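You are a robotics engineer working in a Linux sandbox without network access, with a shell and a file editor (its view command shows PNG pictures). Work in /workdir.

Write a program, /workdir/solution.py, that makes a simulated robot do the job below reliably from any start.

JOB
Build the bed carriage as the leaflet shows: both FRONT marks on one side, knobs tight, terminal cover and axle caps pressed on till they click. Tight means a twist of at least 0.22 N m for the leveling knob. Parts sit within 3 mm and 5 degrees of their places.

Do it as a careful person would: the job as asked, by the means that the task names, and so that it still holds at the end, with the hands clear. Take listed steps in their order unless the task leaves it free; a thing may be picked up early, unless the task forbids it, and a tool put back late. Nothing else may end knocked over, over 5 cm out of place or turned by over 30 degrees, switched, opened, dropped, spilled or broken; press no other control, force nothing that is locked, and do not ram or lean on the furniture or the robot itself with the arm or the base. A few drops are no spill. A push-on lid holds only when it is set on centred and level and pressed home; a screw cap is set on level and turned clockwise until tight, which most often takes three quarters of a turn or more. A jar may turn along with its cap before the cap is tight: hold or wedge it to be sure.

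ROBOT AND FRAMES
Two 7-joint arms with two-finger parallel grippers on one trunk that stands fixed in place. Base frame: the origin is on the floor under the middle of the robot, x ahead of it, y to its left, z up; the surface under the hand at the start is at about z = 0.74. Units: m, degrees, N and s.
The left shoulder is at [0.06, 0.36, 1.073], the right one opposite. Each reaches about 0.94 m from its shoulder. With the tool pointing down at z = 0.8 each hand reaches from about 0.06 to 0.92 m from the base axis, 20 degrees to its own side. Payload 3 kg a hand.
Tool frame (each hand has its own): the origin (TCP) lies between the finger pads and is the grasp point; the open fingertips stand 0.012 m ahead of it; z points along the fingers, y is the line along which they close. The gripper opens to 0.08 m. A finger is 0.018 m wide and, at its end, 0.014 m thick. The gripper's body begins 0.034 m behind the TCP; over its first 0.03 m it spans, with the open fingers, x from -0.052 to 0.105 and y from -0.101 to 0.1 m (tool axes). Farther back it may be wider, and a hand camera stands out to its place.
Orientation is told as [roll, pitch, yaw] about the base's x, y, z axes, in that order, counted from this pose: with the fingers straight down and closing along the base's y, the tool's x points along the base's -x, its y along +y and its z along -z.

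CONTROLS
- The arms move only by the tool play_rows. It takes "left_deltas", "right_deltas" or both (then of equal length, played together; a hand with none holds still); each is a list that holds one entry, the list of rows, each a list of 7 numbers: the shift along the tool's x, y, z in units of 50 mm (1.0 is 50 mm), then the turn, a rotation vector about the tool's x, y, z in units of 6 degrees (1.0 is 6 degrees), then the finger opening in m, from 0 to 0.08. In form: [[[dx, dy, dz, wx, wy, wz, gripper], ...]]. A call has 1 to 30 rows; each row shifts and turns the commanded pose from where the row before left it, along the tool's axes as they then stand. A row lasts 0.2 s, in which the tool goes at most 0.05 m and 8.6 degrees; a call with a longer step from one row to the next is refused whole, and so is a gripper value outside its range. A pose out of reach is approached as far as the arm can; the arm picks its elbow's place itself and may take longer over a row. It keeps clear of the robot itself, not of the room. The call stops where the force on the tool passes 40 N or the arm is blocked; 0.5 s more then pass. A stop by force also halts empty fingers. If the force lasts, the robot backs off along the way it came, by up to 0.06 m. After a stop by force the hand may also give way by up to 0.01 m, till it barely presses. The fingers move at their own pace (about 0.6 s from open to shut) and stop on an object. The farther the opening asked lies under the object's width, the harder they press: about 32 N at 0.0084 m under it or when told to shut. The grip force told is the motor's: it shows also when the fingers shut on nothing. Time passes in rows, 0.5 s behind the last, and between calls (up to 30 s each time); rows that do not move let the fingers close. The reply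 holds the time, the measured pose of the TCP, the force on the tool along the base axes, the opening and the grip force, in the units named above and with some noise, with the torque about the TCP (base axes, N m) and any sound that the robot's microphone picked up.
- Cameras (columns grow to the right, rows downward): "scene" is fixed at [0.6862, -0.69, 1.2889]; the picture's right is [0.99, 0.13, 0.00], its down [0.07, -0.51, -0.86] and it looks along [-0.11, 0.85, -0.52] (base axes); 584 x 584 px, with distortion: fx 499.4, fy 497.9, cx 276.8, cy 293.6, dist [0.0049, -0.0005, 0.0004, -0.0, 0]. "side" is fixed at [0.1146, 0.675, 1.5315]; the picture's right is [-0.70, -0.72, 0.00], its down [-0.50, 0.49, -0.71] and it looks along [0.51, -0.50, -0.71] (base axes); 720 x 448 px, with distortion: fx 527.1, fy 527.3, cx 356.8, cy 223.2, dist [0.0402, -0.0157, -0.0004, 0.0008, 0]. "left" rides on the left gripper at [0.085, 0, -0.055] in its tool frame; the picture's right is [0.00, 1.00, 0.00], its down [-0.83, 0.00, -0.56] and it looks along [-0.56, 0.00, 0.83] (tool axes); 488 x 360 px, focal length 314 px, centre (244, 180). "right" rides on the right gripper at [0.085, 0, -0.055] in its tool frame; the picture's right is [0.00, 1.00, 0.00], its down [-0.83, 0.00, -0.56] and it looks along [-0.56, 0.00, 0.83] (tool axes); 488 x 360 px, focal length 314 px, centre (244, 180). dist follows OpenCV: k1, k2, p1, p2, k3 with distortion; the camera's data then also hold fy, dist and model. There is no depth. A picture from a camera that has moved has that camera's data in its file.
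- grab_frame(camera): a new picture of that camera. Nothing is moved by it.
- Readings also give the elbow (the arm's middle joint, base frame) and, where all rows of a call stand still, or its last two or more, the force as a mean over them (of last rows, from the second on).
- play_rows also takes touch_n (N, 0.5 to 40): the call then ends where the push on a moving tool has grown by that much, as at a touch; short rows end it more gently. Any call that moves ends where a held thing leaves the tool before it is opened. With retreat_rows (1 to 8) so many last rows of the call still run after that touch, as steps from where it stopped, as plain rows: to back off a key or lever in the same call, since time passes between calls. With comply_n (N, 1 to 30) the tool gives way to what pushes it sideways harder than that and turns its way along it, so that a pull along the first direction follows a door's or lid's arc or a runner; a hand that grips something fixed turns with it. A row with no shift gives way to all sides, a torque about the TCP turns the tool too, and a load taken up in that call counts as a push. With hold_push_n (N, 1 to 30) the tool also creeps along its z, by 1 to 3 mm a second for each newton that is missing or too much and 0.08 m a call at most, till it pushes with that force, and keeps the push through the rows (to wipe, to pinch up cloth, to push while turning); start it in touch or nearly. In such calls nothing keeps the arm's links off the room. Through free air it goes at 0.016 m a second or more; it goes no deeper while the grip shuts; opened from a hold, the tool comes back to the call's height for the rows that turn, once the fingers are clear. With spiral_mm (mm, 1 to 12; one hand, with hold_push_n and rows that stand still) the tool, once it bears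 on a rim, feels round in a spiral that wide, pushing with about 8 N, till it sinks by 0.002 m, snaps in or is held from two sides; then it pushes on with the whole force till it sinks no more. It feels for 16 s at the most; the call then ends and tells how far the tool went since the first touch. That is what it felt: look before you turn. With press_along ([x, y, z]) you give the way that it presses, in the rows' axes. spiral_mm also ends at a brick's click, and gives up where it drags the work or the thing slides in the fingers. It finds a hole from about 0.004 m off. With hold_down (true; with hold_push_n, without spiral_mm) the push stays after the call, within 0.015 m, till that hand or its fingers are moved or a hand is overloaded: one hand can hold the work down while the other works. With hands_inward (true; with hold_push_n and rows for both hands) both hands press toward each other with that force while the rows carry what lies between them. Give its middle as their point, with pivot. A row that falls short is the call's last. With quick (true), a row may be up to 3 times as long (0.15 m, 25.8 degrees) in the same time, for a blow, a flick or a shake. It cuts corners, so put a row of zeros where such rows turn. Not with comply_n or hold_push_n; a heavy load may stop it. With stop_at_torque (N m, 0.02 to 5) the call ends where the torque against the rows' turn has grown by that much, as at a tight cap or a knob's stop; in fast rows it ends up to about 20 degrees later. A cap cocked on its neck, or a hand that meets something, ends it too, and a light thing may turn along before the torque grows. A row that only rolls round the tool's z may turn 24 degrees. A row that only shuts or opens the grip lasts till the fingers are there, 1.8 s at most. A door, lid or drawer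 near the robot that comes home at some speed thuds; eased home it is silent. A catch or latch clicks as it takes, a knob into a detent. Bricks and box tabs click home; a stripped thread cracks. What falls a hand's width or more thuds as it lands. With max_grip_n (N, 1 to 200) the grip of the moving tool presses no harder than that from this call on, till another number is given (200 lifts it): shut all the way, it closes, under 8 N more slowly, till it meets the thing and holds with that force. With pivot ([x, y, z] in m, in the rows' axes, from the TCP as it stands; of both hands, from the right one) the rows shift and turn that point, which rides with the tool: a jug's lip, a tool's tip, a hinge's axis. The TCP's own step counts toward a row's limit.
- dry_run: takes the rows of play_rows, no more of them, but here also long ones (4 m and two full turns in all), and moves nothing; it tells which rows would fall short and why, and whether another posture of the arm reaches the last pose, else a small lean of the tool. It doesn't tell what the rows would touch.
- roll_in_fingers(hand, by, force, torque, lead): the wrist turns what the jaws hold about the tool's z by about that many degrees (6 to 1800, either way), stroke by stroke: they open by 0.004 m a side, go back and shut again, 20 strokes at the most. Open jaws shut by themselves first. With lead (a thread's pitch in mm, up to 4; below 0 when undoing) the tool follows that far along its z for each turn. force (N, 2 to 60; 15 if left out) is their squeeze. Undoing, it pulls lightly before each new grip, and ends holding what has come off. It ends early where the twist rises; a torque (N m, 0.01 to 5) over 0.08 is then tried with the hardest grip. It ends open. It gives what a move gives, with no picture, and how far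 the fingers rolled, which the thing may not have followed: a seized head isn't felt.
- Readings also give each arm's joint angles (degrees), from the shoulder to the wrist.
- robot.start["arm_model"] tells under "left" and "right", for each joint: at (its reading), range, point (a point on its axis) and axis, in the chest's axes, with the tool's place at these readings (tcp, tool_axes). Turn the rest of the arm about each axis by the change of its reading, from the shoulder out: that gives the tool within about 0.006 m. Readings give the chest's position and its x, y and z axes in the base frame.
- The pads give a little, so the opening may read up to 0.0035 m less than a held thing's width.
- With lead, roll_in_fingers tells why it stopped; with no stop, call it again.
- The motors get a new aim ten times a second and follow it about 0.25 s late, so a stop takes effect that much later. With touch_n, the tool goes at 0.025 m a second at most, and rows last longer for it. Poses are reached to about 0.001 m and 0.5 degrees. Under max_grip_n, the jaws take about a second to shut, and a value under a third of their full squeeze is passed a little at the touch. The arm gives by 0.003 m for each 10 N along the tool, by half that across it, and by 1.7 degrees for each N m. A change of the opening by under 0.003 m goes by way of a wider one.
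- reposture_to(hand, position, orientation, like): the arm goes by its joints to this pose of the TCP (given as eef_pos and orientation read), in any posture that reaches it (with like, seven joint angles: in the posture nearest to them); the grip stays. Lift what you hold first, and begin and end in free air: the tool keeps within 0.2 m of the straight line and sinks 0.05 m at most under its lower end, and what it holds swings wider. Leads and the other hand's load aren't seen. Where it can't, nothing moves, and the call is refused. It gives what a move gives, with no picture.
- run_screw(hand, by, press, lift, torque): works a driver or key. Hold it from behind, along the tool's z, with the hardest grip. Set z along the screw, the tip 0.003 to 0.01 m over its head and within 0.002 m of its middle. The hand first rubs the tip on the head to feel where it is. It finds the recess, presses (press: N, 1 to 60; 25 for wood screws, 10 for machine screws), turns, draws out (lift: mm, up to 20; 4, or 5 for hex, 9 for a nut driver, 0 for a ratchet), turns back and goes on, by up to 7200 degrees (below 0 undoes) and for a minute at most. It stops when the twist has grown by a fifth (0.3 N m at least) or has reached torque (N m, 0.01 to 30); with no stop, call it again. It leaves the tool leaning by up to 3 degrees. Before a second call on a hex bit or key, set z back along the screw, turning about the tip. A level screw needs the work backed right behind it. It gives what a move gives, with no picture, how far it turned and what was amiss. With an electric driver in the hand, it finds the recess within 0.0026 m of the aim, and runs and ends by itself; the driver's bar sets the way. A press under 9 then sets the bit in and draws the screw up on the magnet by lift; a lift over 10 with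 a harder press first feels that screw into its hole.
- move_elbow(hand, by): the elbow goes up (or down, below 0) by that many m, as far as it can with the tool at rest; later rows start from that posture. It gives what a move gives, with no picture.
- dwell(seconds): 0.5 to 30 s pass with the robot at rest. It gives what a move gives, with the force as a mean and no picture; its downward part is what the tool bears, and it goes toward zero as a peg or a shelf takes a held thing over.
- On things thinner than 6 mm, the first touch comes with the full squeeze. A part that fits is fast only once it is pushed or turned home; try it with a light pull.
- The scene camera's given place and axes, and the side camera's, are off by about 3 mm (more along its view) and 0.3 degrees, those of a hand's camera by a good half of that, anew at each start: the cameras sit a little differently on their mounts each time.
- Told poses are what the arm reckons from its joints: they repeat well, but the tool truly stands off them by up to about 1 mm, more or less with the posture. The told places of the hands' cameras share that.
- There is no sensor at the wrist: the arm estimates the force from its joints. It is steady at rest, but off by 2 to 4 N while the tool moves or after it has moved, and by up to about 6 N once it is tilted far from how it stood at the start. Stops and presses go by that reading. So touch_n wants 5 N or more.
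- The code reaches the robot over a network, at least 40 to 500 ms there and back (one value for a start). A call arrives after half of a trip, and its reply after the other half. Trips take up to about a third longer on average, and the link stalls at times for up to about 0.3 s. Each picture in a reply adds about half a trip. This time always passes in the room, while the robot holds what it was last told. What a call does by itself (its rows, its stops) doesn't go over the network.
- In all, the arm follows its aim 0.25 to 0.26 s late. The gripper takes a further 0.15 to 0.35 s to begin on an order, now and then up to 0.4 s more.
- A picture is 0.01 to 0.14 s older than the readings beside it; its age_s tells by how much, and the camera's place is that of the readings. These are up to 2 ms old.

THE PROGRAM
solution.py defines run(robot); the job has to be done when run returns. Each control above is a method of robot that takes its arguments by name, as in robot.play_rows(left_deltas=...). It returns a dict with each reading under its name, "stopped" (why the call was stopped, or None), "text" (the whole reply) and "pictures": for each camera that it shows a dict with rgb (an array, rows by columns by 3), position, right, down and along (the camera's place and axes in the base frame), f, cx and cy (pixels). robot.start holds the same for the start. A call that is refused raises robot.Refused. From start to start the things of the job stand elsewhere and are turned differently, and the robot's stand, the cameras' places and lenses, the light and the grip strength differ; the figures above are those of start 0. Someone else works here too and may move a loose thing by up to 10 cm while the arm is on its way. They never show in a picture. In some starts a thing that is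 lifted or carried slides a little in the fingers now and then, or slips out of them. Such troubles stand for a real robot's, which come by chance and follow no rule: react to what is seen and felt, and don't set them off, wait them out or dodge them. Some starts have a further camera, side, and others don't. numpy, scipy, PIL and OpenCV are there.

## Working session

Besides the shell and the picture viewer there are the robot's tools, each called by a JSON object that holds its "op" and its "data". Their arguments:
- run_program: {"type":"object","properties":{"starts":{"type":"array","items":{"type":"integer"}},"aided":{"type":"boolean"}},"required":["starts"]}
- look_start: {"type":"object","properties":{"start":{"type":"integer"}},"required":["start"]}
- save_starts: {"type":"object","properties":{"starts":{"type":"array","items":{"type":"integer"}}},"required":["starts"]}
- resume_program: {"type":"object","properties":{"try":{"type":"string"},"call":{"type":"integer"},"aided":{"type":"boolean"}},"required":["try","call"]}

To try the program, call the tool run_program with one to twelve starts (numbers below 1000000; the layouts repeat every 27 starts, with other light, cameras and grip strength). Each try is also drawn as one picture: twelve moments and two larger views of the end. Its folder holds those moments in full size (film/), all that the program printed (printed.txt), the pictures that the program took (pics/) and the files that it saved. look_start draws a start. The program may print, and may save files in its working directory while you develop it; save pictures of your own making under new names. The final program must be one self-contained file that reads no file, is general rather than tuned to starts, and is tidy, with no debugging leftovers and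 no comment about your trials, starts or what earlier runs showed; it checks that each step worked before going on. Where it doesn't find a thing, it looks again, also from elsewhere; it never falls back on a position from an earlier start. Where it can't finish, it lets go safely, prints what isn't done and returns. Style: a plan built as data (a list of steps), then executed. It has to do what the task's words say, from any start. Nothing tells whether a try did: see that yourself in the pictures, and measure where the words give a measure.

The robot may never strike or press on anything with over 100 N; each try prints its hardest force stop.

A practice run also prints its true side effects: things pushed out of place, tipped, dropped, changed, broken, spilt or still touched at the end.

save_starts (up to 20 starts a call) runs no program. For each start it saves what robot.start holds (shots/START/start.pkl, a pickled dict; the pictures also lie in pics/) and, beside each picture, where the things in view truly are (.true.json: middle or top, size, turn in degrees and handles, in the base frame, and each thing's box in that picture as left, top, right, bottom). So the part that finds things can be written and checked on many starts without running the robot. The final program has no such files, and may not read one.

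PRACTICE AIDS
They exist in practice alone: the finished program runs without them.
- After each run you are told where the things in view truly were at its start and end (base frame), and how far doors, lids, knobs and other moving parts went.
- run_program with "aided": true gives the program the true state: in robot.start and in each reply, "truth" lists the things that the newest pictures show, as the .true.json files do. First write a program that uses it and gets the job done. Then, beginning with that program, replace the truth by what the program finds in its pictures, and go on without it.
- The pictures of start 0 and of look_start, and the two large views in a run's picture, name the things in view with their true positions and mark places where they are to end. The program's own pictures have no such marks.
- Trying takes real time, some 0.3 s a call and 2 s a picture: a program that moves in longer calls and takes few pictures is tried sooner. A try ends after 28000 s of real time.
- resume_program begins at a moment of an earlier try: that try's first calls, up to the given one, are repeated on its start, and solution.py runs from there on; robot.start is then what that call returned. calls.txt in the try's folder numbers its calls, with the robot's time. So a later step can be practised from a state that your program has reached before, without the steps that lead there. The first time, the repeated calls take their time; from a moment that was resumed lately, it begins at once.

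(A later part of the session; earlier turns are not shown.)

```bash
cd /workdir; ls; ls runs; cat dev/base1.py; cat dev/util.py; cat dev/mont.py
```

```text
dev
pics
runs
shots
solution.py
start0
tmp
003_start0
004_start0
005_start0
006_start0
007_start0
008_start0
009_start0
010_start1
010_start12
010_start16
010_start20
010_start3
010_start7
import numpy as np, cv2, pickle
from scipy.spatial.transform import Rotation as Rot
np.set_printoptions(precision=4,suppress=True)
DOWN=np.diag([-1.,1.,-1.])
def rpy(r=0,p=0,y=0): return Rot.from_euler('xyz',[r,p,y],degrees=True).as_matrix()@DOWN
class Arm:
    def __init__(s,robot,hand,grip=0.08):
        s.robot=robot; s.hand=hand; s.take(robot.start); s.grip=grip; s.sync()
    def sync(s): s.ap=s.p.copy(); s.aR=s.R.copy()
    def take(s,r):
        s.r=r; s.p=np.array(r[s.hand+'_eef_pos']); s.R=rpy(*r[s.hand+'_orientation']); return r
    def st(s,tag=''):
        r=s.r;h=s.hand
        extra=[l for l in r['text'].split('\n') if not l.startswith(('t:','left_','right_','chest','left joints','right joints','stops so'))]
        extra=[e.replace('the force on the tool changed by as much as was asked; the commanded pose now lies on the row\'s line, as far along as the tool got','TOUCH').replace('the commanded pose is now the measured one','SYNC').replace('stopped in ','') for e in extra]
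        print(h[0],tag,s.p,r[h+'_orientation'],'e',((s.p-s.ap)*1000).round(1),'F',r[h+'_ft_force'],'T',r[h+'_ft_torque'],'o',r[h+'_opening'],r[h+'_grasp_force'],'t',r['t'],extra or '')
    def play(s,rows,**k):
        for i in range(0,len(rows),30):
            r=s.take(s.robot.play_rows(**{s.hand+'_deltas':[[[float(x) for x in r] for r in rows[i:i+30]]]},**k))
            if r['stopped']: s.sync();break
        return r
    def go(s,p=None,R=None,step=0.04,grip=None,tag=None,**k):
        p=s.ap if p is None else np.array(p,float); R=s.aR if R is None else R
        if grip is not None: s.grip=grip
        rv=Rot.from_matrix(s.aR.T@R).as_rotvec()
        n=max(1,int(np.ceil(max(np.linalg.norm(p-s.ap)/step,np.degrees(np.linalg.norm(rv))/8))))
        out=[];Rc=s.aR
        for i in range(n):
            out.append(list(Rc.T@(p-s.ap)/n/0.05)+list(np.degrees(rv)/n/6)+[s.grip])
            Rc=Rc@Rot.from_rotvec(rv/n).as_matrix()
        s.ap=p.copy();s.aR=R
        r=s.play(out,**k)
        if tag or r['stopped']: s.st(tag or 'STOP')
        return r
    def dz(s,d,**k): return s.go(s.ap+[0,0,d],**k)
    def fingers(s,w,force=200,tag=None):
        s.grip=w; s.play([[0]*6+[w]],max_grip_n=force)
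        if tag: s.st(tag)
    def press(s,f,rows=8,tag='press',**k):
        s.play([[0]*6+[s.grip]]*rows,hold_push_n=f,press_along=[float(x) for x in s.aR.T@[0,0,-1]],**k); s.st(tag)
        s.ap=s.p-[0,0,-s.r[s.hand+'_ft_force'][2]*-0.0003]
    def look(s,name=None,near=None):
        r=s.robot.grab_frame(camera=s.hand)
        if name: pickle.dump(r,open(name+'.pkl','wb'))
        if near is not None and 'truth' in r: s.truth(r,near)
        return r
    def truth(s,r,name):
        T=[t for t in r['truth'] if name in t['name']]
        if T:
            t=min(T,key=lambda t:np.linalg.norm(np.array(t['centre'])-s.p)); print('    truth',name,t['centre'],t['yaw'],t['tilt'],t['foot_top_z'])
BED=np.array([0.6593,0.1094,0])
STUD=[BED+[a,b,0] for a in(.062,-.062) for b in(.068,-.068)]
import pickle,numpy as np,cv2
def pic(f):
    r=pickle.load(open(f,'rb')); return list(r['pictures'].values())[0] if 'pictures' in r else r
def proj(p,P):
    d=np.asarray(P)-p['position']; z=d@p['along']
    return np.stack([p['cx']+p['f']*(d@p['right'])/z,p['cy']+p['f']*(d@p['down'])/z],-1)
def ray(p,u,v): return p['along']+(u-p['cx'])/p['f']*p['right']+(v-p['cy'])/p['f']*p['down']
def onz(p,u,v,z):
    r=ray(p,u,v); return p['position']+r*(z-p['position'][2])/r[2]
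def tri(obs):
    A=np.zeros((3,3));b=np.zeros(3)
    for p,u,v in obs:
        r=ray(p,u,v);r/=np.linalg.norm(r);M=np.eye(3)-np.outer(r,r);A+=M;b+=M@p['position']
    X=np.linalg.solve(A,b); return X,[ (proj(p,X)-[u,v]).round(1) for p,u,v in obs]
import sys,cv2,numpy as np,pickle
def load(f):
    if f.endswith('.pkl'):
        r=pickle.load(open(f,'rb')); 
        p=list(r['pictures'].values())[0] if 'pictures' in r else r
        return p['rgb'][:,:,::-1].copy()
    return cv2.imread(f)
out,cols,scale,rot=sys.argv[1],int(sys.argv[2]),float(sys.argv[3]),int(sys.argv[4])
ims=[]
for f in sys.argv[5:]:
    im=load(f)
    if rot: im=im[::-1,::-1]
    im=cv2.resize(im,None,fx=scale,fy=scale,interpolation=cv2.INTER_CUBIC if scale>1 else cv2.INTER_AREA)
    cv2.putText(im,f.split('/')[-1][:-4],(4,14),0,0.45,(0,255,255),1)
    ims.append(im)
h=max(i.shape[0] for i in ims);w=max(i.shape[1] for i in ims)
ims=[cv2.copyMakeBorder(i,0,h-i.shape[0],0,w-i.shape[1],0) for i in ims]
while len(ims)%cols: ims.append(np.zeros_like(ims[0]))
cv2.imwrite(out,np.vstack([np.hstack(ims[i:i+cols]) for i in range(0,len(ims),cols)]))
```

```bash
cd /workdir; cat tmp/tr.py; python3 tmp/tr.py | head -150; cat tmp/pnp.py
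```

```text
import json,glob,numpy as np
for s in range(27):
    th={}
    for f in glob.glob(f'shots/{s}/pics/*.true.json'):
        for t in json.load(open(f))['things']:
            th[(t['name'],tuple(t['centre']))]=t
    print('start',s,len(th))
    for n in ['carriage plate','terminal cover','silicone spacer','leveling knob','guide wheel','axle cap']:
        L=[t for t in th.values() if t['name']==n]
        if n in('carriage plate','terminal cover'):
            print('  ',n[:8],[(t['centre'],t['yaw'],t['tilt'],t['foot_top_z']) for t in L])
        else:
            print('  ',n[:8],' '.join('(%.3f %.3f%s)'%(t['centre'][0],t['centre'][1], '' if t['tilt']==0 and abs(t['foot_top_z'][0]-0.74)<0.0015 else ' z%.3f t%d'%(t['foot_top_z'][0],t['tilt'])) for t in L))
    for t in th.values():
        if t['name'] not in ['carriage plate','terminal cover','silicone spacer','leveling knob','guide wheel','axle cap']: print('   OTHER',t)
start 0 16
   carriage [([0.679, 0.487, 0.767], 43.0, 6, [0.744, 0.789])]
   terminal [([0.678, 0.271, 0.747], 21.0, 0, [0.74, 0.754])]
   silicone (0.753 0.239) (0.646 0.540) (0.797 0.241) (0.629 0.594)
   leveling (0.542 -0.084) (0.527 -0.191) (0.653 -0.035) (0.605 -0.154)
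   guide wh (0.794 0.039) (0.689 -0.263) (0.511 0.080)
   axle cap (0.605 -0.064) (0.702 -0.058) (0.789 -0.177)
start 1 16
   carriage [([0.579, 0.235, 0.77], 44.0, 11, [0.74, 0.799])]
   terminal [([0.455, -0.019, 0.747], -24.0, 0, [0.74, 0.754])]
   silicone (0.628 0.064) (0.493 0.041) (0.430 -0.146) (0.500 0.317)
   leveling (0.467 -0.194) (0.469 -0.362) (0.544 -0.265) (0.553 -0.363)
   guide wh (0.623 -0.408) (0.484 -0.068) (0.542 -0.475)
   axle cap (0.620 -0.310) (0.636 -0.228) (0.736 -0.369)
start 2 16
   carriage [([0.676, 0.372, 0.764], 113.0, 7, [0.74, 0.788])]
   terminal [([0.52, 0.099, 0.747], -108.0, 0, [0.74, 0.754])]
   silicone (0.511 0.036) (0.825 0.124) (0.552 0.216) (0.583 0.173)
   leveling (0.504 -0.178) (0.659 -0.261) (0.512 -0.097) (0.648 -0.199)
   guide wh (0.558 -0.205) (0.537 -0.019) (0.784 -0.175)
   axle cap (0.818 -0.066) (0.740 -0.168) (0.689 -0.328)
start 3 16
   carriage [([0.681, 0.255, 0.765], -8.0, 8, [0.74, 0.79])]
   terminal [([0.617, 0.026, 0.747], -143.0, 0, [0.74, 0.754])]
   silicone (0.825 0.027) (0.627 -0.021) (0.569 0.337) (0.685 0.350)
   leveling (0.635 -0.275) (0.635 -0.345) (0.705 -0.275) (0.701 -0.362)
   guide wh (0.860 -0.215) (0.590 -0.066) (0.768 -0.202)
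   axle cap (0.835 -0.260) (0.818 -0.330) (0.835 -0.380)
start 4 16
   carriage [([0.612, 0.445, 0.764], 176.0, 7, [0.74, 0.787])]
   terminal [([0.67, 0.21, 0.747], 84.0, 0, [0.74, 0.754])]
   silicone (0.568 0.233) (0.607 -0.067) (0.716 0.196) (0.879 0.338)
   leveling (0.561 -0.096) (0.590 -0.230) (0.651 -0.118) (0.666 -0.206)
   guide wh (0.841 -0.118) (0.704 -0.298) (0.551 0.068)
   axle cap (0.857 -0.031) (0.801 -0.082) (0.733 -0.192)
start 5 16
   carriage [([0.649, 0.342, 0.772], 26.0, 0, [0.758, 0.787])]
   terminal [([0.511, 0.154, 0.747], 93.0, 0, [0.74, 0.754])]
   silicone (0.499 0.335) (0.789 0.198) (0.493 0.454) (0.683 0.477)
   leveling (0.523 -0.135) (0.519 -0.197) (0.582 -0.086) (0.678 -0.244)
   guide wh (0.512 0.218) (0.514 -0.038) (0.683 -0.336)
   axle cap (0.675 -0.143) (0.624 -0.155) (0.713 -0.198)
start 6 16
   carriage [([0.695, 0.194, 0.772], -72.0, 0, [0.758, 0.787])]
   terminal [([0.556, 0.012, 0.747], 23.0, 0, [0.74, 0.754])]
   silicone (0.609 0.058) (0.559 -0.194) (0.559 0.324) (0.551 0.244)
   leveling (0.553 -0.276) (0.574 -0.341) (0.687 -0.260) (0.668 -0.379)
   guide wh (0.560 -0.112) (0.583 -0.445) (0.745 -0.251)
   axle cap (0.850 -0.220) (0.863 -0.334) (0.812 -0.269)
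start 7 16
   carriage [([0.509, 0.302, 0.767], -172.0, 9, [0.74, 0.794])]
   terminal [([0.48, 0.12, 0.747], -90.0, 0, [0.74, 0.754])]
   silicone (0.631 0.144) (0.712 0.096) (0.545 0.357) (0.454 0.063)
   leveling (0.485 -0.225) (0.485 -0.295) (0.555 -0.225) (0.555 -0.295)
   guide wh (0.661 -0.389) (0.736 -0.087) (0.757 -0.302)
   axle cap (0.685 -0.210) (0.667 -0.287) (0.685 -0.330)
start 8 16
   carriage [([0.708, 0.319, 0.772], 52.0, 0, [0.758, 0.787])]
   terminal [([0.519, 0.147, 0.747], -1.0, 0, [0.74, 0.754])]
   silicone (0.512 0.064) (0.483 0.347) (0.519 0.195) (0.562 0.340)
   leveling (0.501 -0.078) (0.643 -0.268) (0.555 -0.134) (0.653 -0.172)
   guide wh (0.693 -0.346) (0.514 0.009) (0.864 -0.129)
   axle cap (0.628 -0.112) (0.646 -0.224) (0.729 -0.201)
start 9 16
   carriage [([0.746, 0.3, 0.769], -59.0, 8, [0.74, 0.797])]
   terminal [([0.716, 0.113, 0.747], 176.0, 0, [0.74, 0.754])]
   silicone (0.797 0.101) (0.604 0.043) (0.650 0.165) (0.643 0.018)
   leveling (0.602 -0.138) (0.641 -0.271) (0.717 -0.216) (0.760 -0.287)
   guide wh (0.859 -0.402) (0.613 -0.064) (0.595 -0.361)
   axle cap (0.904 -0.194) (0.863 -0.229) (0.892 -0.302)
start 10 16
   carriage [([0.66, 0.49, 0.754], 76.0, 0, [0.74, 0.769])]
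   terminal [([0.582, 0.178, 0.747], 10.0, 0, [0.74, 0.754])]
   silicone (0.826 0.231) (0.693 0.201) (0.736 0.197) (0.649 0.189)
   leveling (0.570 -0.063) (0.595 -0.194) (0.579 -0.136) (0.701 -0.187)
   guide wh (0.707 -0.297) (0.758 -0.267) (0.742 -0.111)
   axle cap (0.845 -0.017) (0.670 -0.123) (0.852 -0.216)
start 11 16
   carriage [([0.75, 0.445, 0.758], 101.0, 2, [0.74, 0.776])]
   terminal [([0.561, 0.226, 0.747], -94.0, 0, [0.74, 0.754])]
   silicone (0.591 0.483) (0.566 0.448) (0.623 0.287) (0.570 0.372)
   leveling (0.578 -0.035) (0.582 -0.157) (0.646 -0.048) (0.741 -0.134)
   guide wh (0.857 -0.023) (0.666 -0.257) (0.821 -0.175)
   axle cap (0.851 0.027) (0.796 -0.102) (0.800 -0.061)
start 12 16
   carriage [([0.808, 0.242, 0.772], 110.0, 0, [0.758, 0.787])]
   terminal [([0.673, 0.055, 0.747], -151.0, 0, [0.74, 0.754])]
   silicone (0.662 0.165) (0.664 0.236) (0.790 0.378) (0.673 0.309)
   leveling (0.701 -0.128) (0.785 -0.311) (0.695 -0.202) (0.762 -0.233)
   guide wh (0.648 -0.033) (0.626 -0.126) (0.754 -0.178)
   axle cap (0.862 -0.155) (0.872 -0.194) (0.811 -0.192)
start 13 16
   carriage [([0.616, 0.351, 0.766], -91.0, 9, [0.74, 0.793])]
   terminal [([0.605, 0.187, 0.747], 22.0, 0, [0.74, 0.754])]
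   silicone (0.633 0.489) (0.701 0.197) (0.793 0.174) (0.656 0.232)
   leveling (0.552 -0.081) (0.593 -0.162) (0.668 -0.123) (0.668 -0.223)
   guide wh (0.744 -0.095) (0.653 -0.318) (0.828 -0.207)
   axle cap (0.798 -0.119) (0.796 -0.076) (0.745 -0.177)
start 14 16
   carriage [([0.646, 0.406, 0.772], -38.0, 0, [0.758, 0.787])]
   terminal [([0.457, 0.094, 0.747], 157.0, 0, [0.74, 0.754])]
   silicone (0.555 0.504) (0.464 0.194) (0.516 0.603) (0.690 0.502)
   leveling (0.454 -0.064) (0.528 -0.200) (0.539 -0.053) (0.560 -0.117)
   guide wh (0.668 0.267) (0.753 -0.104) (0.636 -0.211)
   axle cap (0.783 -0.011) (0.683 -0.118) (0.806 -0.162)
start 15 16
   carriage [([0.742, 0.284, 0.772], -106.0, 0, [0.758, 0.787])]
   terminal [([0.687, 0.214, 0.747], 69.0, 0, [0.74, 0.754])]
   silicone (0.650 -0.073) (0.698 0.433) (0.633 0.266) (0.810 0.430)
   leveling (0.600 -0.032) (0.640 -0.139) (0.718 -0.124) (0.774 -0.245)
   guide wh (0.672 -0.269) (0.600 0.111) (0.782 -0.109)
   axle cap (0.779 -0.069) (0.834 -0.094) (0.825 -0.140)
start 16 16
   carriage [([0.691, 0.355, 0.768], 159.0, 10, [0.74, 0.795])]
   terminal [([0.7, 0.152, 0.747], -179.0, 0, [0.74, 0.754])]
   silicone (0.607 -0.016) (0.629 0.035) (0.579 0.048) (0.776 0.501)
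   leveling (0.643 -0.172) (0.619 -0.289) (0.701 -0.160) (0.763 -0.277)
   guide wh (0.584 -0.102) (0.841 -0.393) (0.781 -0.134)
   axle cap (0.891 -0.079) (0.859 -0.150) (0.824 -0.241)
start 17 16
   carriage [([0.711, 0.368, 0.77], 91.0, 9, [0.744, 0.796])]
   terminal [([0.539, 0.365, 0.747], 67.0, 0, [0.74, 0.754])]
   silicone (0.616 0.601) (0.508 0.247) (0.487 0.366) (0.507 0.164)
   leveling (0.533 -0.040) (0.664 -0.084) (0.597 -0.083) (0.512 -0.148)
   guide wh (0.768 -0.036) (0.804 0.083) (0.527 0.082)
   axle cap (0.610 -0.038) (0.808 -0.122) (0.726 -0.065)
start 18 16
   carriage [([0.742, 0.282, 0.772], 10.0, 0, [0.758, 0.787])]
   terminal [([0.503, 0.213, 0.747], -80.0, 0, [0.74, 0.754])]
   silicone (0.500 0.136) (0.773 0.168) (0.578 0.524) (0.530 0.408)
   leveling (0.495 -0.045) (0.511 -0.100) (0.632 -0.108) (0.554 -0.223)
   guide wh (0.615 0.214) (0.817 -0.172) (0.776 -0.220)
   axle cap (0.769 -0.139) (0.651 -0.220) (0.648 -0.170)
start 19 16
   carriage [([0.658, 0.321, 0.772], 73.0, 0, [0.758, 0.787])]
   terminal [([0.489, 0.114, 0.747], -96.0, 0, [0.74, 0.754])]
   silicone (0.565 0.122) (0.650 0.360) (0.740 0.060) (0.631 0.412)
   leveling (0.468 -0.155) (0.497 -0.255) (0.595 -0.231) (0.603 -0.340)
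   guide wh (0.702 -0.160) (0.647 -0.177) (0.747 -0.239)
   axle cap (0.653 -0.238) (0.702 -0.269) (0.665 -0.371)
start 20 16
   carriage [([0.721, 0.51, 0.754], 167.0, 0, [0.74, 0.769])]
   terminal [([0.627, -0.024, 0.747], 9.0, 0, [0.74, 0.754])]
   silicone (0.617 0.269) (0.656 0.390) (0.630 0.445) (0.839 0.170)
   leveling (0.650 -0.128) (0.631 -0.294) (0.784 -0.224) (0.704 -0.213)
   guide wh (0.716 -0.296) (0.581 -0.107) (0.796 -0.287)
   axle cap (0.837 -0.140) (0.740 -0.141) (0.804 -0.177)
start 21 16
   carriage [([0.626, 0.215, 0.771], -69.0, 3, [0.752, 0.79])]
   terminal [([0.563, 0.148, 0.747], -72.0, 0, [0.74, 0.754])]
import sys; sys.path.insert(0,'dev')
from util import *
import glob,os
from scipy.spatial.transform import Rotation as Rot
from scipy.optimize import least_squares
np.set_printoptions(precision=2,suppress=True,linewidth=200)
def cam(p): return p['position'],Rot.from_matrix(np.array([p['right'],p['down'],p['along']])).as_matrix()
def pj(o,A,X):
    d=(X-o)@A.T; return np.c_[243.5+313.9*d[:,0]/d[:,2],179.5+313.9*d[:,1]/d[:,2]]
def fing(uv): return (uv[:,1]>258)&(abs(uv[:,0]-244)>110)
def prof(field,uv,n,L):
    s=np.arange(-L-2,L+2.01,.25); q=(uv[:,None]+s[None,:,None]*n[:,None]).astype(np.float32)
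    return s,cv2.remap(field,q[...,0],q[...,1],cv2.INTER_LINEAR)
def lines(g):
    out=[]; t=np.linspace(-1,1,40)
    for ax in (0,1):
        for sg in (-1,1):
            P=np.zeros((40,3));P[:,ax]=sg*g[0];P[:,1-ax]=t*.076; N=np.zeros(3);N[ax]=sg; out.append((P,N,'e'))
    for k in range(24):
        P=np.zeros((10,3));P[:,0]=g[1]+g[2]*k;P[:,1]=np.linspace(-.06,.06,10); out.append((P,np.array([1.,0,0]),'r'))
    for sg in(-1,1):
        P=np.array([[g[1]+g[2]*(k+.5),sg*g[3],0] for k in range(0 if sg<0 else 1,23,2)]); out.append((P,np.array([0,1.,0]),'r'))
    return out
G=np.array([.080,-.0478,.00421,.0706])
def measure(p,o,A,c,R,g,L,ridge):
    im=p['rgb'].astype(np.float32); E=cv2.GaussianBlur(im[...,0]-im[...,1],(0,0),.6); Rd=cv2.GaussianBlur(im[...,0]+im[...,1],(0,0),.7)
    M=[]
    for P,N,kind in lines(g):
        uv=pj(o,A,P@R.T+c); T=np.cross(N,[0,0,1]); t=pj(o,A,(P+T*1e-3)@R.T+c)-uv; n=np.c_[t[:,1],-t[:,0]]; n/=np.linalg.norm(n,axis=1)[:,None]
        dn=((pj(o,A,(P+N*1e-3)@R.T+c)-uv)*n).sum(1); n*=np.sign(dn)[:,None]
        ok=(uv>4).all(1)&(uv<[483,355]).all(1)&~fing(uv)
        if kind=='e':
            s,v=prof(E,uv,n,L); r=v[:,4:-12]-v[:,12:-4]; ok&=r.max(1)>25
        else:
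            s,v=prof(Rd,uv,n,1.5); r=v[:,8:-8]-.5*(v[:,:-16]+v[:,16:]); ok&=(r.max(1)>3)&(r.max(1)<50)&ridge&(abs(dn)>.9)
        r=cv2.GaussianBlur(r,(5,1),0); k=r.argmax(1); ok&=(k>0)&(k<r.shape[1]-1); k=k.clip(1,r.shape[1]-2); i=np.arange(len(k))
        a,b,cc=r[i,k-1],r[i,k],r[i,k+1]; d=s[8:-8][k]+.25*.5*(a-cc)/(a-2*b+cc-1e-6)
        M.append((uv+d[:,None]*n,n,ok))
    return [np.concatenate(z) for z in zip(*M)]
def allP(g): return np.vstack([l[0] for l in lines(g)])
def mount(o,A,m): return o+A.T@m[:3]*1e-3, Rot.from_rotvec(np.radians(m[3:])).as_matrix()@A
def bedpose(b): return b[:3]*1e-3,Rot.from_rotvec(np.radians(b[3:])).as_matrix()
B0={1:(607.8,-89.3),3:(759,-91),7:(608,-41),12:(808,15),16:(758,9),20:(758,4)}
ALL=[]
for s in B0:
  for h in('left','right'):
    fs=sorted(glob.glob(f'runs/010_start{s}/bed_{h}_*.pkl')); ps=[pic(f) for f in fs]
    b=np.array([*B0[s],753,0,0,0.]); m=np.zeros(6)
    for L,ridge in((10,0),(5,0),(2,0),(1.5,1),(1.5,1)):
        Ms=[measure(p,*mount(*cam(p),m),*bedpose(b),G,L,bool(ridge)) for p in ps]
        def res(x):
            c,R=bedpose(x[:6]); X=allP(G)@R.T+c
            return np.concatenate([((pj(*mount(*cam(p),x[6:]),X)-M[0])*M[1]).sum(1)[M[2]] for p,M in zip(ps,Ms)]+[x[6:]/[2,2,2,.2,.2,.2]])
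        r=least_squares(res,np.r_[b,m],loss='soft_l1',f_scale=.5); b,m=r.x[:6],r.x[6:]
    print(s,h,'bed',b,'mount',m,'rms',np.median(abs(r.fun)).round(2))
    for f,p in zip(fs,ps):
        bb=b.copy(); o,A=mount(*cam(p),m)
        for it in range(3):
            M=measure(p,o,A,*bedpose(bb),G,1.5,True)
            def res1(x):
                c,R=bedpose(x); return np.r_[((pj(o,A,allP(G)@R.T+c)-M[0])*M[1]).sum(1)[M[2]],(x-b)/[3,3,3,.3,.3,.3]]
            r=least_squares(res1,bb,loss='soft_l1',f_scale=.2); bb=r.x
        ALL.append((o,A,bb,M))
        print('    ',os.path.basename(f)[:-4].ljust(13),bb-b,M[2].sum(),np.median(abs(r.fun)).round(2))
def resg(g):
    return np.concatenate([((pj(o,A,allP(g*1e-3)@bedpose(bb)[1].T+bedpose(bb)[0])-M[0])*M[1]).sum(1)[M[2]] for o,A,bb,M in ALL])
print(least_squares(resg,G*1e3,loss='soft_l1',f_scale=.2).x.round(3).tolist())
```

```bash
cd /workdir; ls runs/010_start1 runs/005_start0 runs/004_start0 runs/009_start0 runs/006_start0 runs/007_start0| tr '\n' ' '; python3 dev/mont.py tmp/m1.png 3 1 1 runs/010_start1/survey_*.pkl runs/010_start1/bed_left_a.pkl runs/010_start1/plate_a.pkl runs/010_start1/{cover,spacer,knob,wheel,cap}.pkl runs/010_start1/bed_left_s0.pkl; cat solution.py
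```

```text
runs/004_start0: calls.txt film film.png fing1.pkl pics printed.txt solution.py sp0.pkl sp1.pkl sp2.pkl sp3.pkl sp4.pkl sp5.pkl sp6.pkl sp7.pkl sp8.pkl  runs/005_start0: c0.pkl c1.pkl c2.pkl c3.pkl c4.pkl c5.pkl c6.pkl calls.txt film film.png p0.pkl p1.pkl p2.pkl p3.pkl p4.pkl p5.pkl pics printed.txt s0a.pkl s0b.pkl s0c.pkl s1a.pkl s1b.pkl s1c.pkl s2a.pkl s2b.pkl s2c.pkl s3a.pkl s3b.pkl s3c.pkl solution.py  runs/006_start0: calls.txt film film.png k0.pkl k1.pkl k2.pkl k3.pkl k4.pkl p6.pkl p7.pkl p8.pkl p9.pkl pics printed.txt solution.py  runs/007_start0: calls.txt film film.png k0.pkl k1.pkl k2.pkl k3.pkl k4.pkl ka.pkl kb.pkl kc.pkl pics printed.txt solution.py  runs/009_start0: calls.txt cap0.pkl cap1.pkl cap2.pkl cap3.pkl film film.png pics printed.txt solution.py wheel0.pkl wheel1.pkl wheel2.pkl wheel3.pkl  runs/010_start1: bed_left_a.pkl bed_left_b.pkl bed_left_c.pkl bed_left_s0.pkl bed_left_s1.pkl bed_left_s2.pkl bed_right_a.pkl bed_right_b.pkl bed_right_c.pkl bed_right_s0.pkl bed_right_s1.pkl bed_right_s2.pkl calls.txt cap.pkl cover.pkl film film.png knob.pkl pics plate_a.pkl plate_b.pkl printed.txt solution.py spacer.pkl survey_left_15.pkl survey_left_40.pkl survey_right_10.pkl survey_right_32.pkl wheel.pkl import numpy as np, cv2, pickle
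from scipy.spatial.transform import Rotation as Rot
np.set_printoptions(precision=4,suppress=True)
DOWN=np.diag([-1.,1.,-1.])
def rpy(r=0,p=0,y=0): return Rot.from_euler('xyz',[r,p,y],degrees=True).as_matrix()@DOWN
class Arm:
    def __init__(s,robot,hand,grip=0.08):
        s.robot=robot; s.hand=hand; s.take(robot.start); s.grip=grip; s.sync()
    def sync(s): s.ap=s.p.copy(); s.aR=s.R.copy()
    def take(s,r):
        s.r=r; s.p=np.array(r[s.hand+'_eef_pos']); s.R=rpy(*r[s.hand+'_orientation']); return r
    def st(s,tag=''):
        r=s.r;h=s.hand
        extra=[l for l in r['text'].split('\n') if not l.startswith(('t:','left_','right_','chest','left joints','right joints','stops so'))]
        extra=[e.replace('the force on the tool changed by as much as was asked; the commanded pose now lies on the row\'s line, as far along as the tool got','TOUCH').replace('the commanded pose is now the measured one','SYNC').replace('stopped in ','') for e in extra]
        print(h[0],tag,s.p,r[h+'_orientation'],'e',((s.p-s.ap)*1000).round(1),'F',r[h+'_ft_force'],'T',r[h+'_ft_torque'],'o',r[h+'_opening'],r[h+'_grasp_force'],'t',r['t'],extra or '')
    def play(s,rows,**k):
        for i in range(0,len(rows),30):
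            r=s.take(s.robot.play_rows(**{s.hand+'_deltas':[[[float(x) for x in r] for r in rows[i:i+30]]]},**k))
            if r['stopped']: s.sync();break
        return r
    def go(s,p=None,R=None,step=0.04,grip=None,tag=None,**k):
        p=s.ap if p is None else np.array(p,float); R=s.aR if R is None else R
        if grip is not None: s.grip=grip
        rv=Rot.from_matrix(s.aR.T@R).as_rotvec()
        n=max(1,int(np.ceil(max(np.linalg.norm(p-s.ap)/step,np.degrees(np.linalg.norm(rv))/8))))
        out=[];Rc=s.aR
        for i in range(n):
            out.append(list(Rc.T@(p-s.ap)/n/0.05)+list(np.degrees(rv)/n/6)+[s.grip])
            Rc=Rc@Rot.from_rotvec(rv/n).as_matrix()
        s.ap=p.copy();s.aR=R
        r=s.play(out,**k)
        if tag or r['stopped']: s.st(tag or 'STOP')
        return r
    def dz(s,d,**k): return s.go(s.ap+[0,0,d],**k)
    def fingers(s,w,force=200,tag=None):
        s.grip=w; s.play([[0]*6+[w]],max_grip_n=force)
        if tag: s.st(tag)
    def press(s,f,rows=8,tag='press',**k):
        s.play([[0]*6+[s.grip]]*rows,hold_push_n=f,press_along=[float(x) for x in s.aR.T@[0,0,-1]],**k); s.st(tag)
        s.ap=s.p-[0,0,-s.r[s.hand+'_ft_force'][2]*-0.0003]
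    def look(s,name=None,near=None):
        r=s.robot.grab_frame(camera=s.hand)
        if name: pickle.dump(r,open(name+'.pkl','wb'))
        if near is not None and 'truth' in r: s.truth(r,near)
        return r
    def truth(s,r,name):
        T=[t for t in r['truth'] if name in t['name']]
        if T:
            t=min(T,key=lambda t:np.linalg.norm(np.array(t['centre'])-s.p)); print('    truth',name,t['centre'],t['yaw'],t['tilt'],t['foot_top_z'])
BED=np.array([0.6593,0.1094,0])
STUD=[BED+[a,b,0] for a in(.062,-.062) for b in(.068,-.068)]
import time
SH={'left':np.array([.06,.36,1.073]),'right':np.array([.06,-.36,1.073])}
def stretch(h,p,R):
    z=R[:,2]; w=p-0.207*z-SH[h]; a=w@z; b=np.linalg.norm(w-a*z)-0.088
    return np.hypot(a,b)
def run(robot):
    t0=time.time()
    L=Arm(robot,'left'); R=Arm(robot,'right')
    def save(A,name):
        r=robot.grab_frame(camera=A.hand); r['state']={k:v for k,v in A.r.items() if k.startswith(A.hand)}; pickle.dump(r,open(name+'.pkl','wb')); return r
    def cam(A,c,Rt):
        p=np.array(c)-Rt@[0.085,0,-0.055]
        while stretch(A.hand,p,Rt)>0.705: p=p-[0.005,0,0]
        A.go(p,Rt,step=0.05)
    P=[]
    for p in robot.start['pictures'].values():
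        hsv=cv2.cvtColor(p['rgb'],cv2.COLOR_RGB2HSV)
        v,u=np.nonzero((hsv[...,0]>45)&(hsv[...,0]<80)&(hsv[...,1]>110)&(hsv[...,2]>40))
        ray=p['along']+np.outer((u-p['cx'])/p['f'],p['right'])+np.outer((v-p['cy'])/p['f'],p['down'])
        Q=p['position']+ray*((0.748-p['position'][2])/ray[:,2])[:,None]
        P.append(Q[(ray[:,2]<0)&(abs(Q[:,0]-.7)<.3)&(abs(Q[:,1])<.35)])
    P=np.vstack(P); b=(np.percentile(P,2,0)+np.percentile(P,98,0))/2; b[2]=0; print('bed',b)
    T={}
    for (A,dy),(B,ey) in (((L,.40),(R,-.10)),((R,-.32),(L,.15))):
        cam(A,b+[-.13,dy,1.12],rpy(0,15,0)); cam(B,b+[-.13,ey,1.12],rpy(0,15,0))
        for X,d in ((A,dy),(B,ey)):
            r=save(X,'survey_%s_%d'%(X.hand,abs(d)*100))
            for t in r['truth']: T[(t['name'],tuple(t['centre']))]=t
    def nearest(name,h): return np.array(min([t['centre'] for t in T.values() if name in t['name']],key=lambda c:abs(np.linalg.norm(np.array(c[:2])-SH[h][:2])-0.6)))
    for A,s in ((L,1),(R,-1)):
        h=A.hand
        cam(A,b+[-.09,0,.97],rpy(0,15,0)); save(A,f'bed_{h}_a')
        cam(A,b+[-.03,s*.12,.95],rpy(0,0,-s*80)); save(A,f'bed_{h}_b')
        Rl=rpy(0,-25,-s*15)@Rot.from_euler('z',180,degrees=True).as_matrix()
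        A.go(R=rpy(0,0,-s*130))
        A.go(b+[.05,s*.068,.84],Rl,step=0.05); save(A,f'bed_{h}_c')
        A.go(b+[-.062,s*.068,.88],rpy(0,0,-s*100),step=0.05)
        for n,(dx,dy) in enumerate(((-.062,.068),(-.062,-.068),(.062,.068))):
            p=b+[dx,s*dy,.83]; th=0
            while stretch(h,p,rpy(0,-th,0))>0.708 and th<15: th+=5
            if stretch(h,p,rpy(0,-th,0))>0.708: continue
            A.go(p,rpy(0,-th,0),step=0.05); save(A,f'bed_{h}_s{n}')
        if s>0:
            c=nearest('plate',h)
            cam(A,[c[0]-.07,c[1]-.05,.99],rpy(0,15,0)); save(A,'plate_a')
            cam(A,[c[0]-.07,c[1]+.06,.97],rpy(0,15,0)); save(A,'plate_b')
        for name in (('cover','spacer') if s>0 else ('knob','wheel','cap')):
            c=nearest(name,h); A.go([c[0]+0.0,c[1],0.83],rpy(),step=0.05); save(A,name)
        A.go([0.55,s*.42,1.0],rpy(),step=0.05)
    print('wall',time.time()-t0)
```

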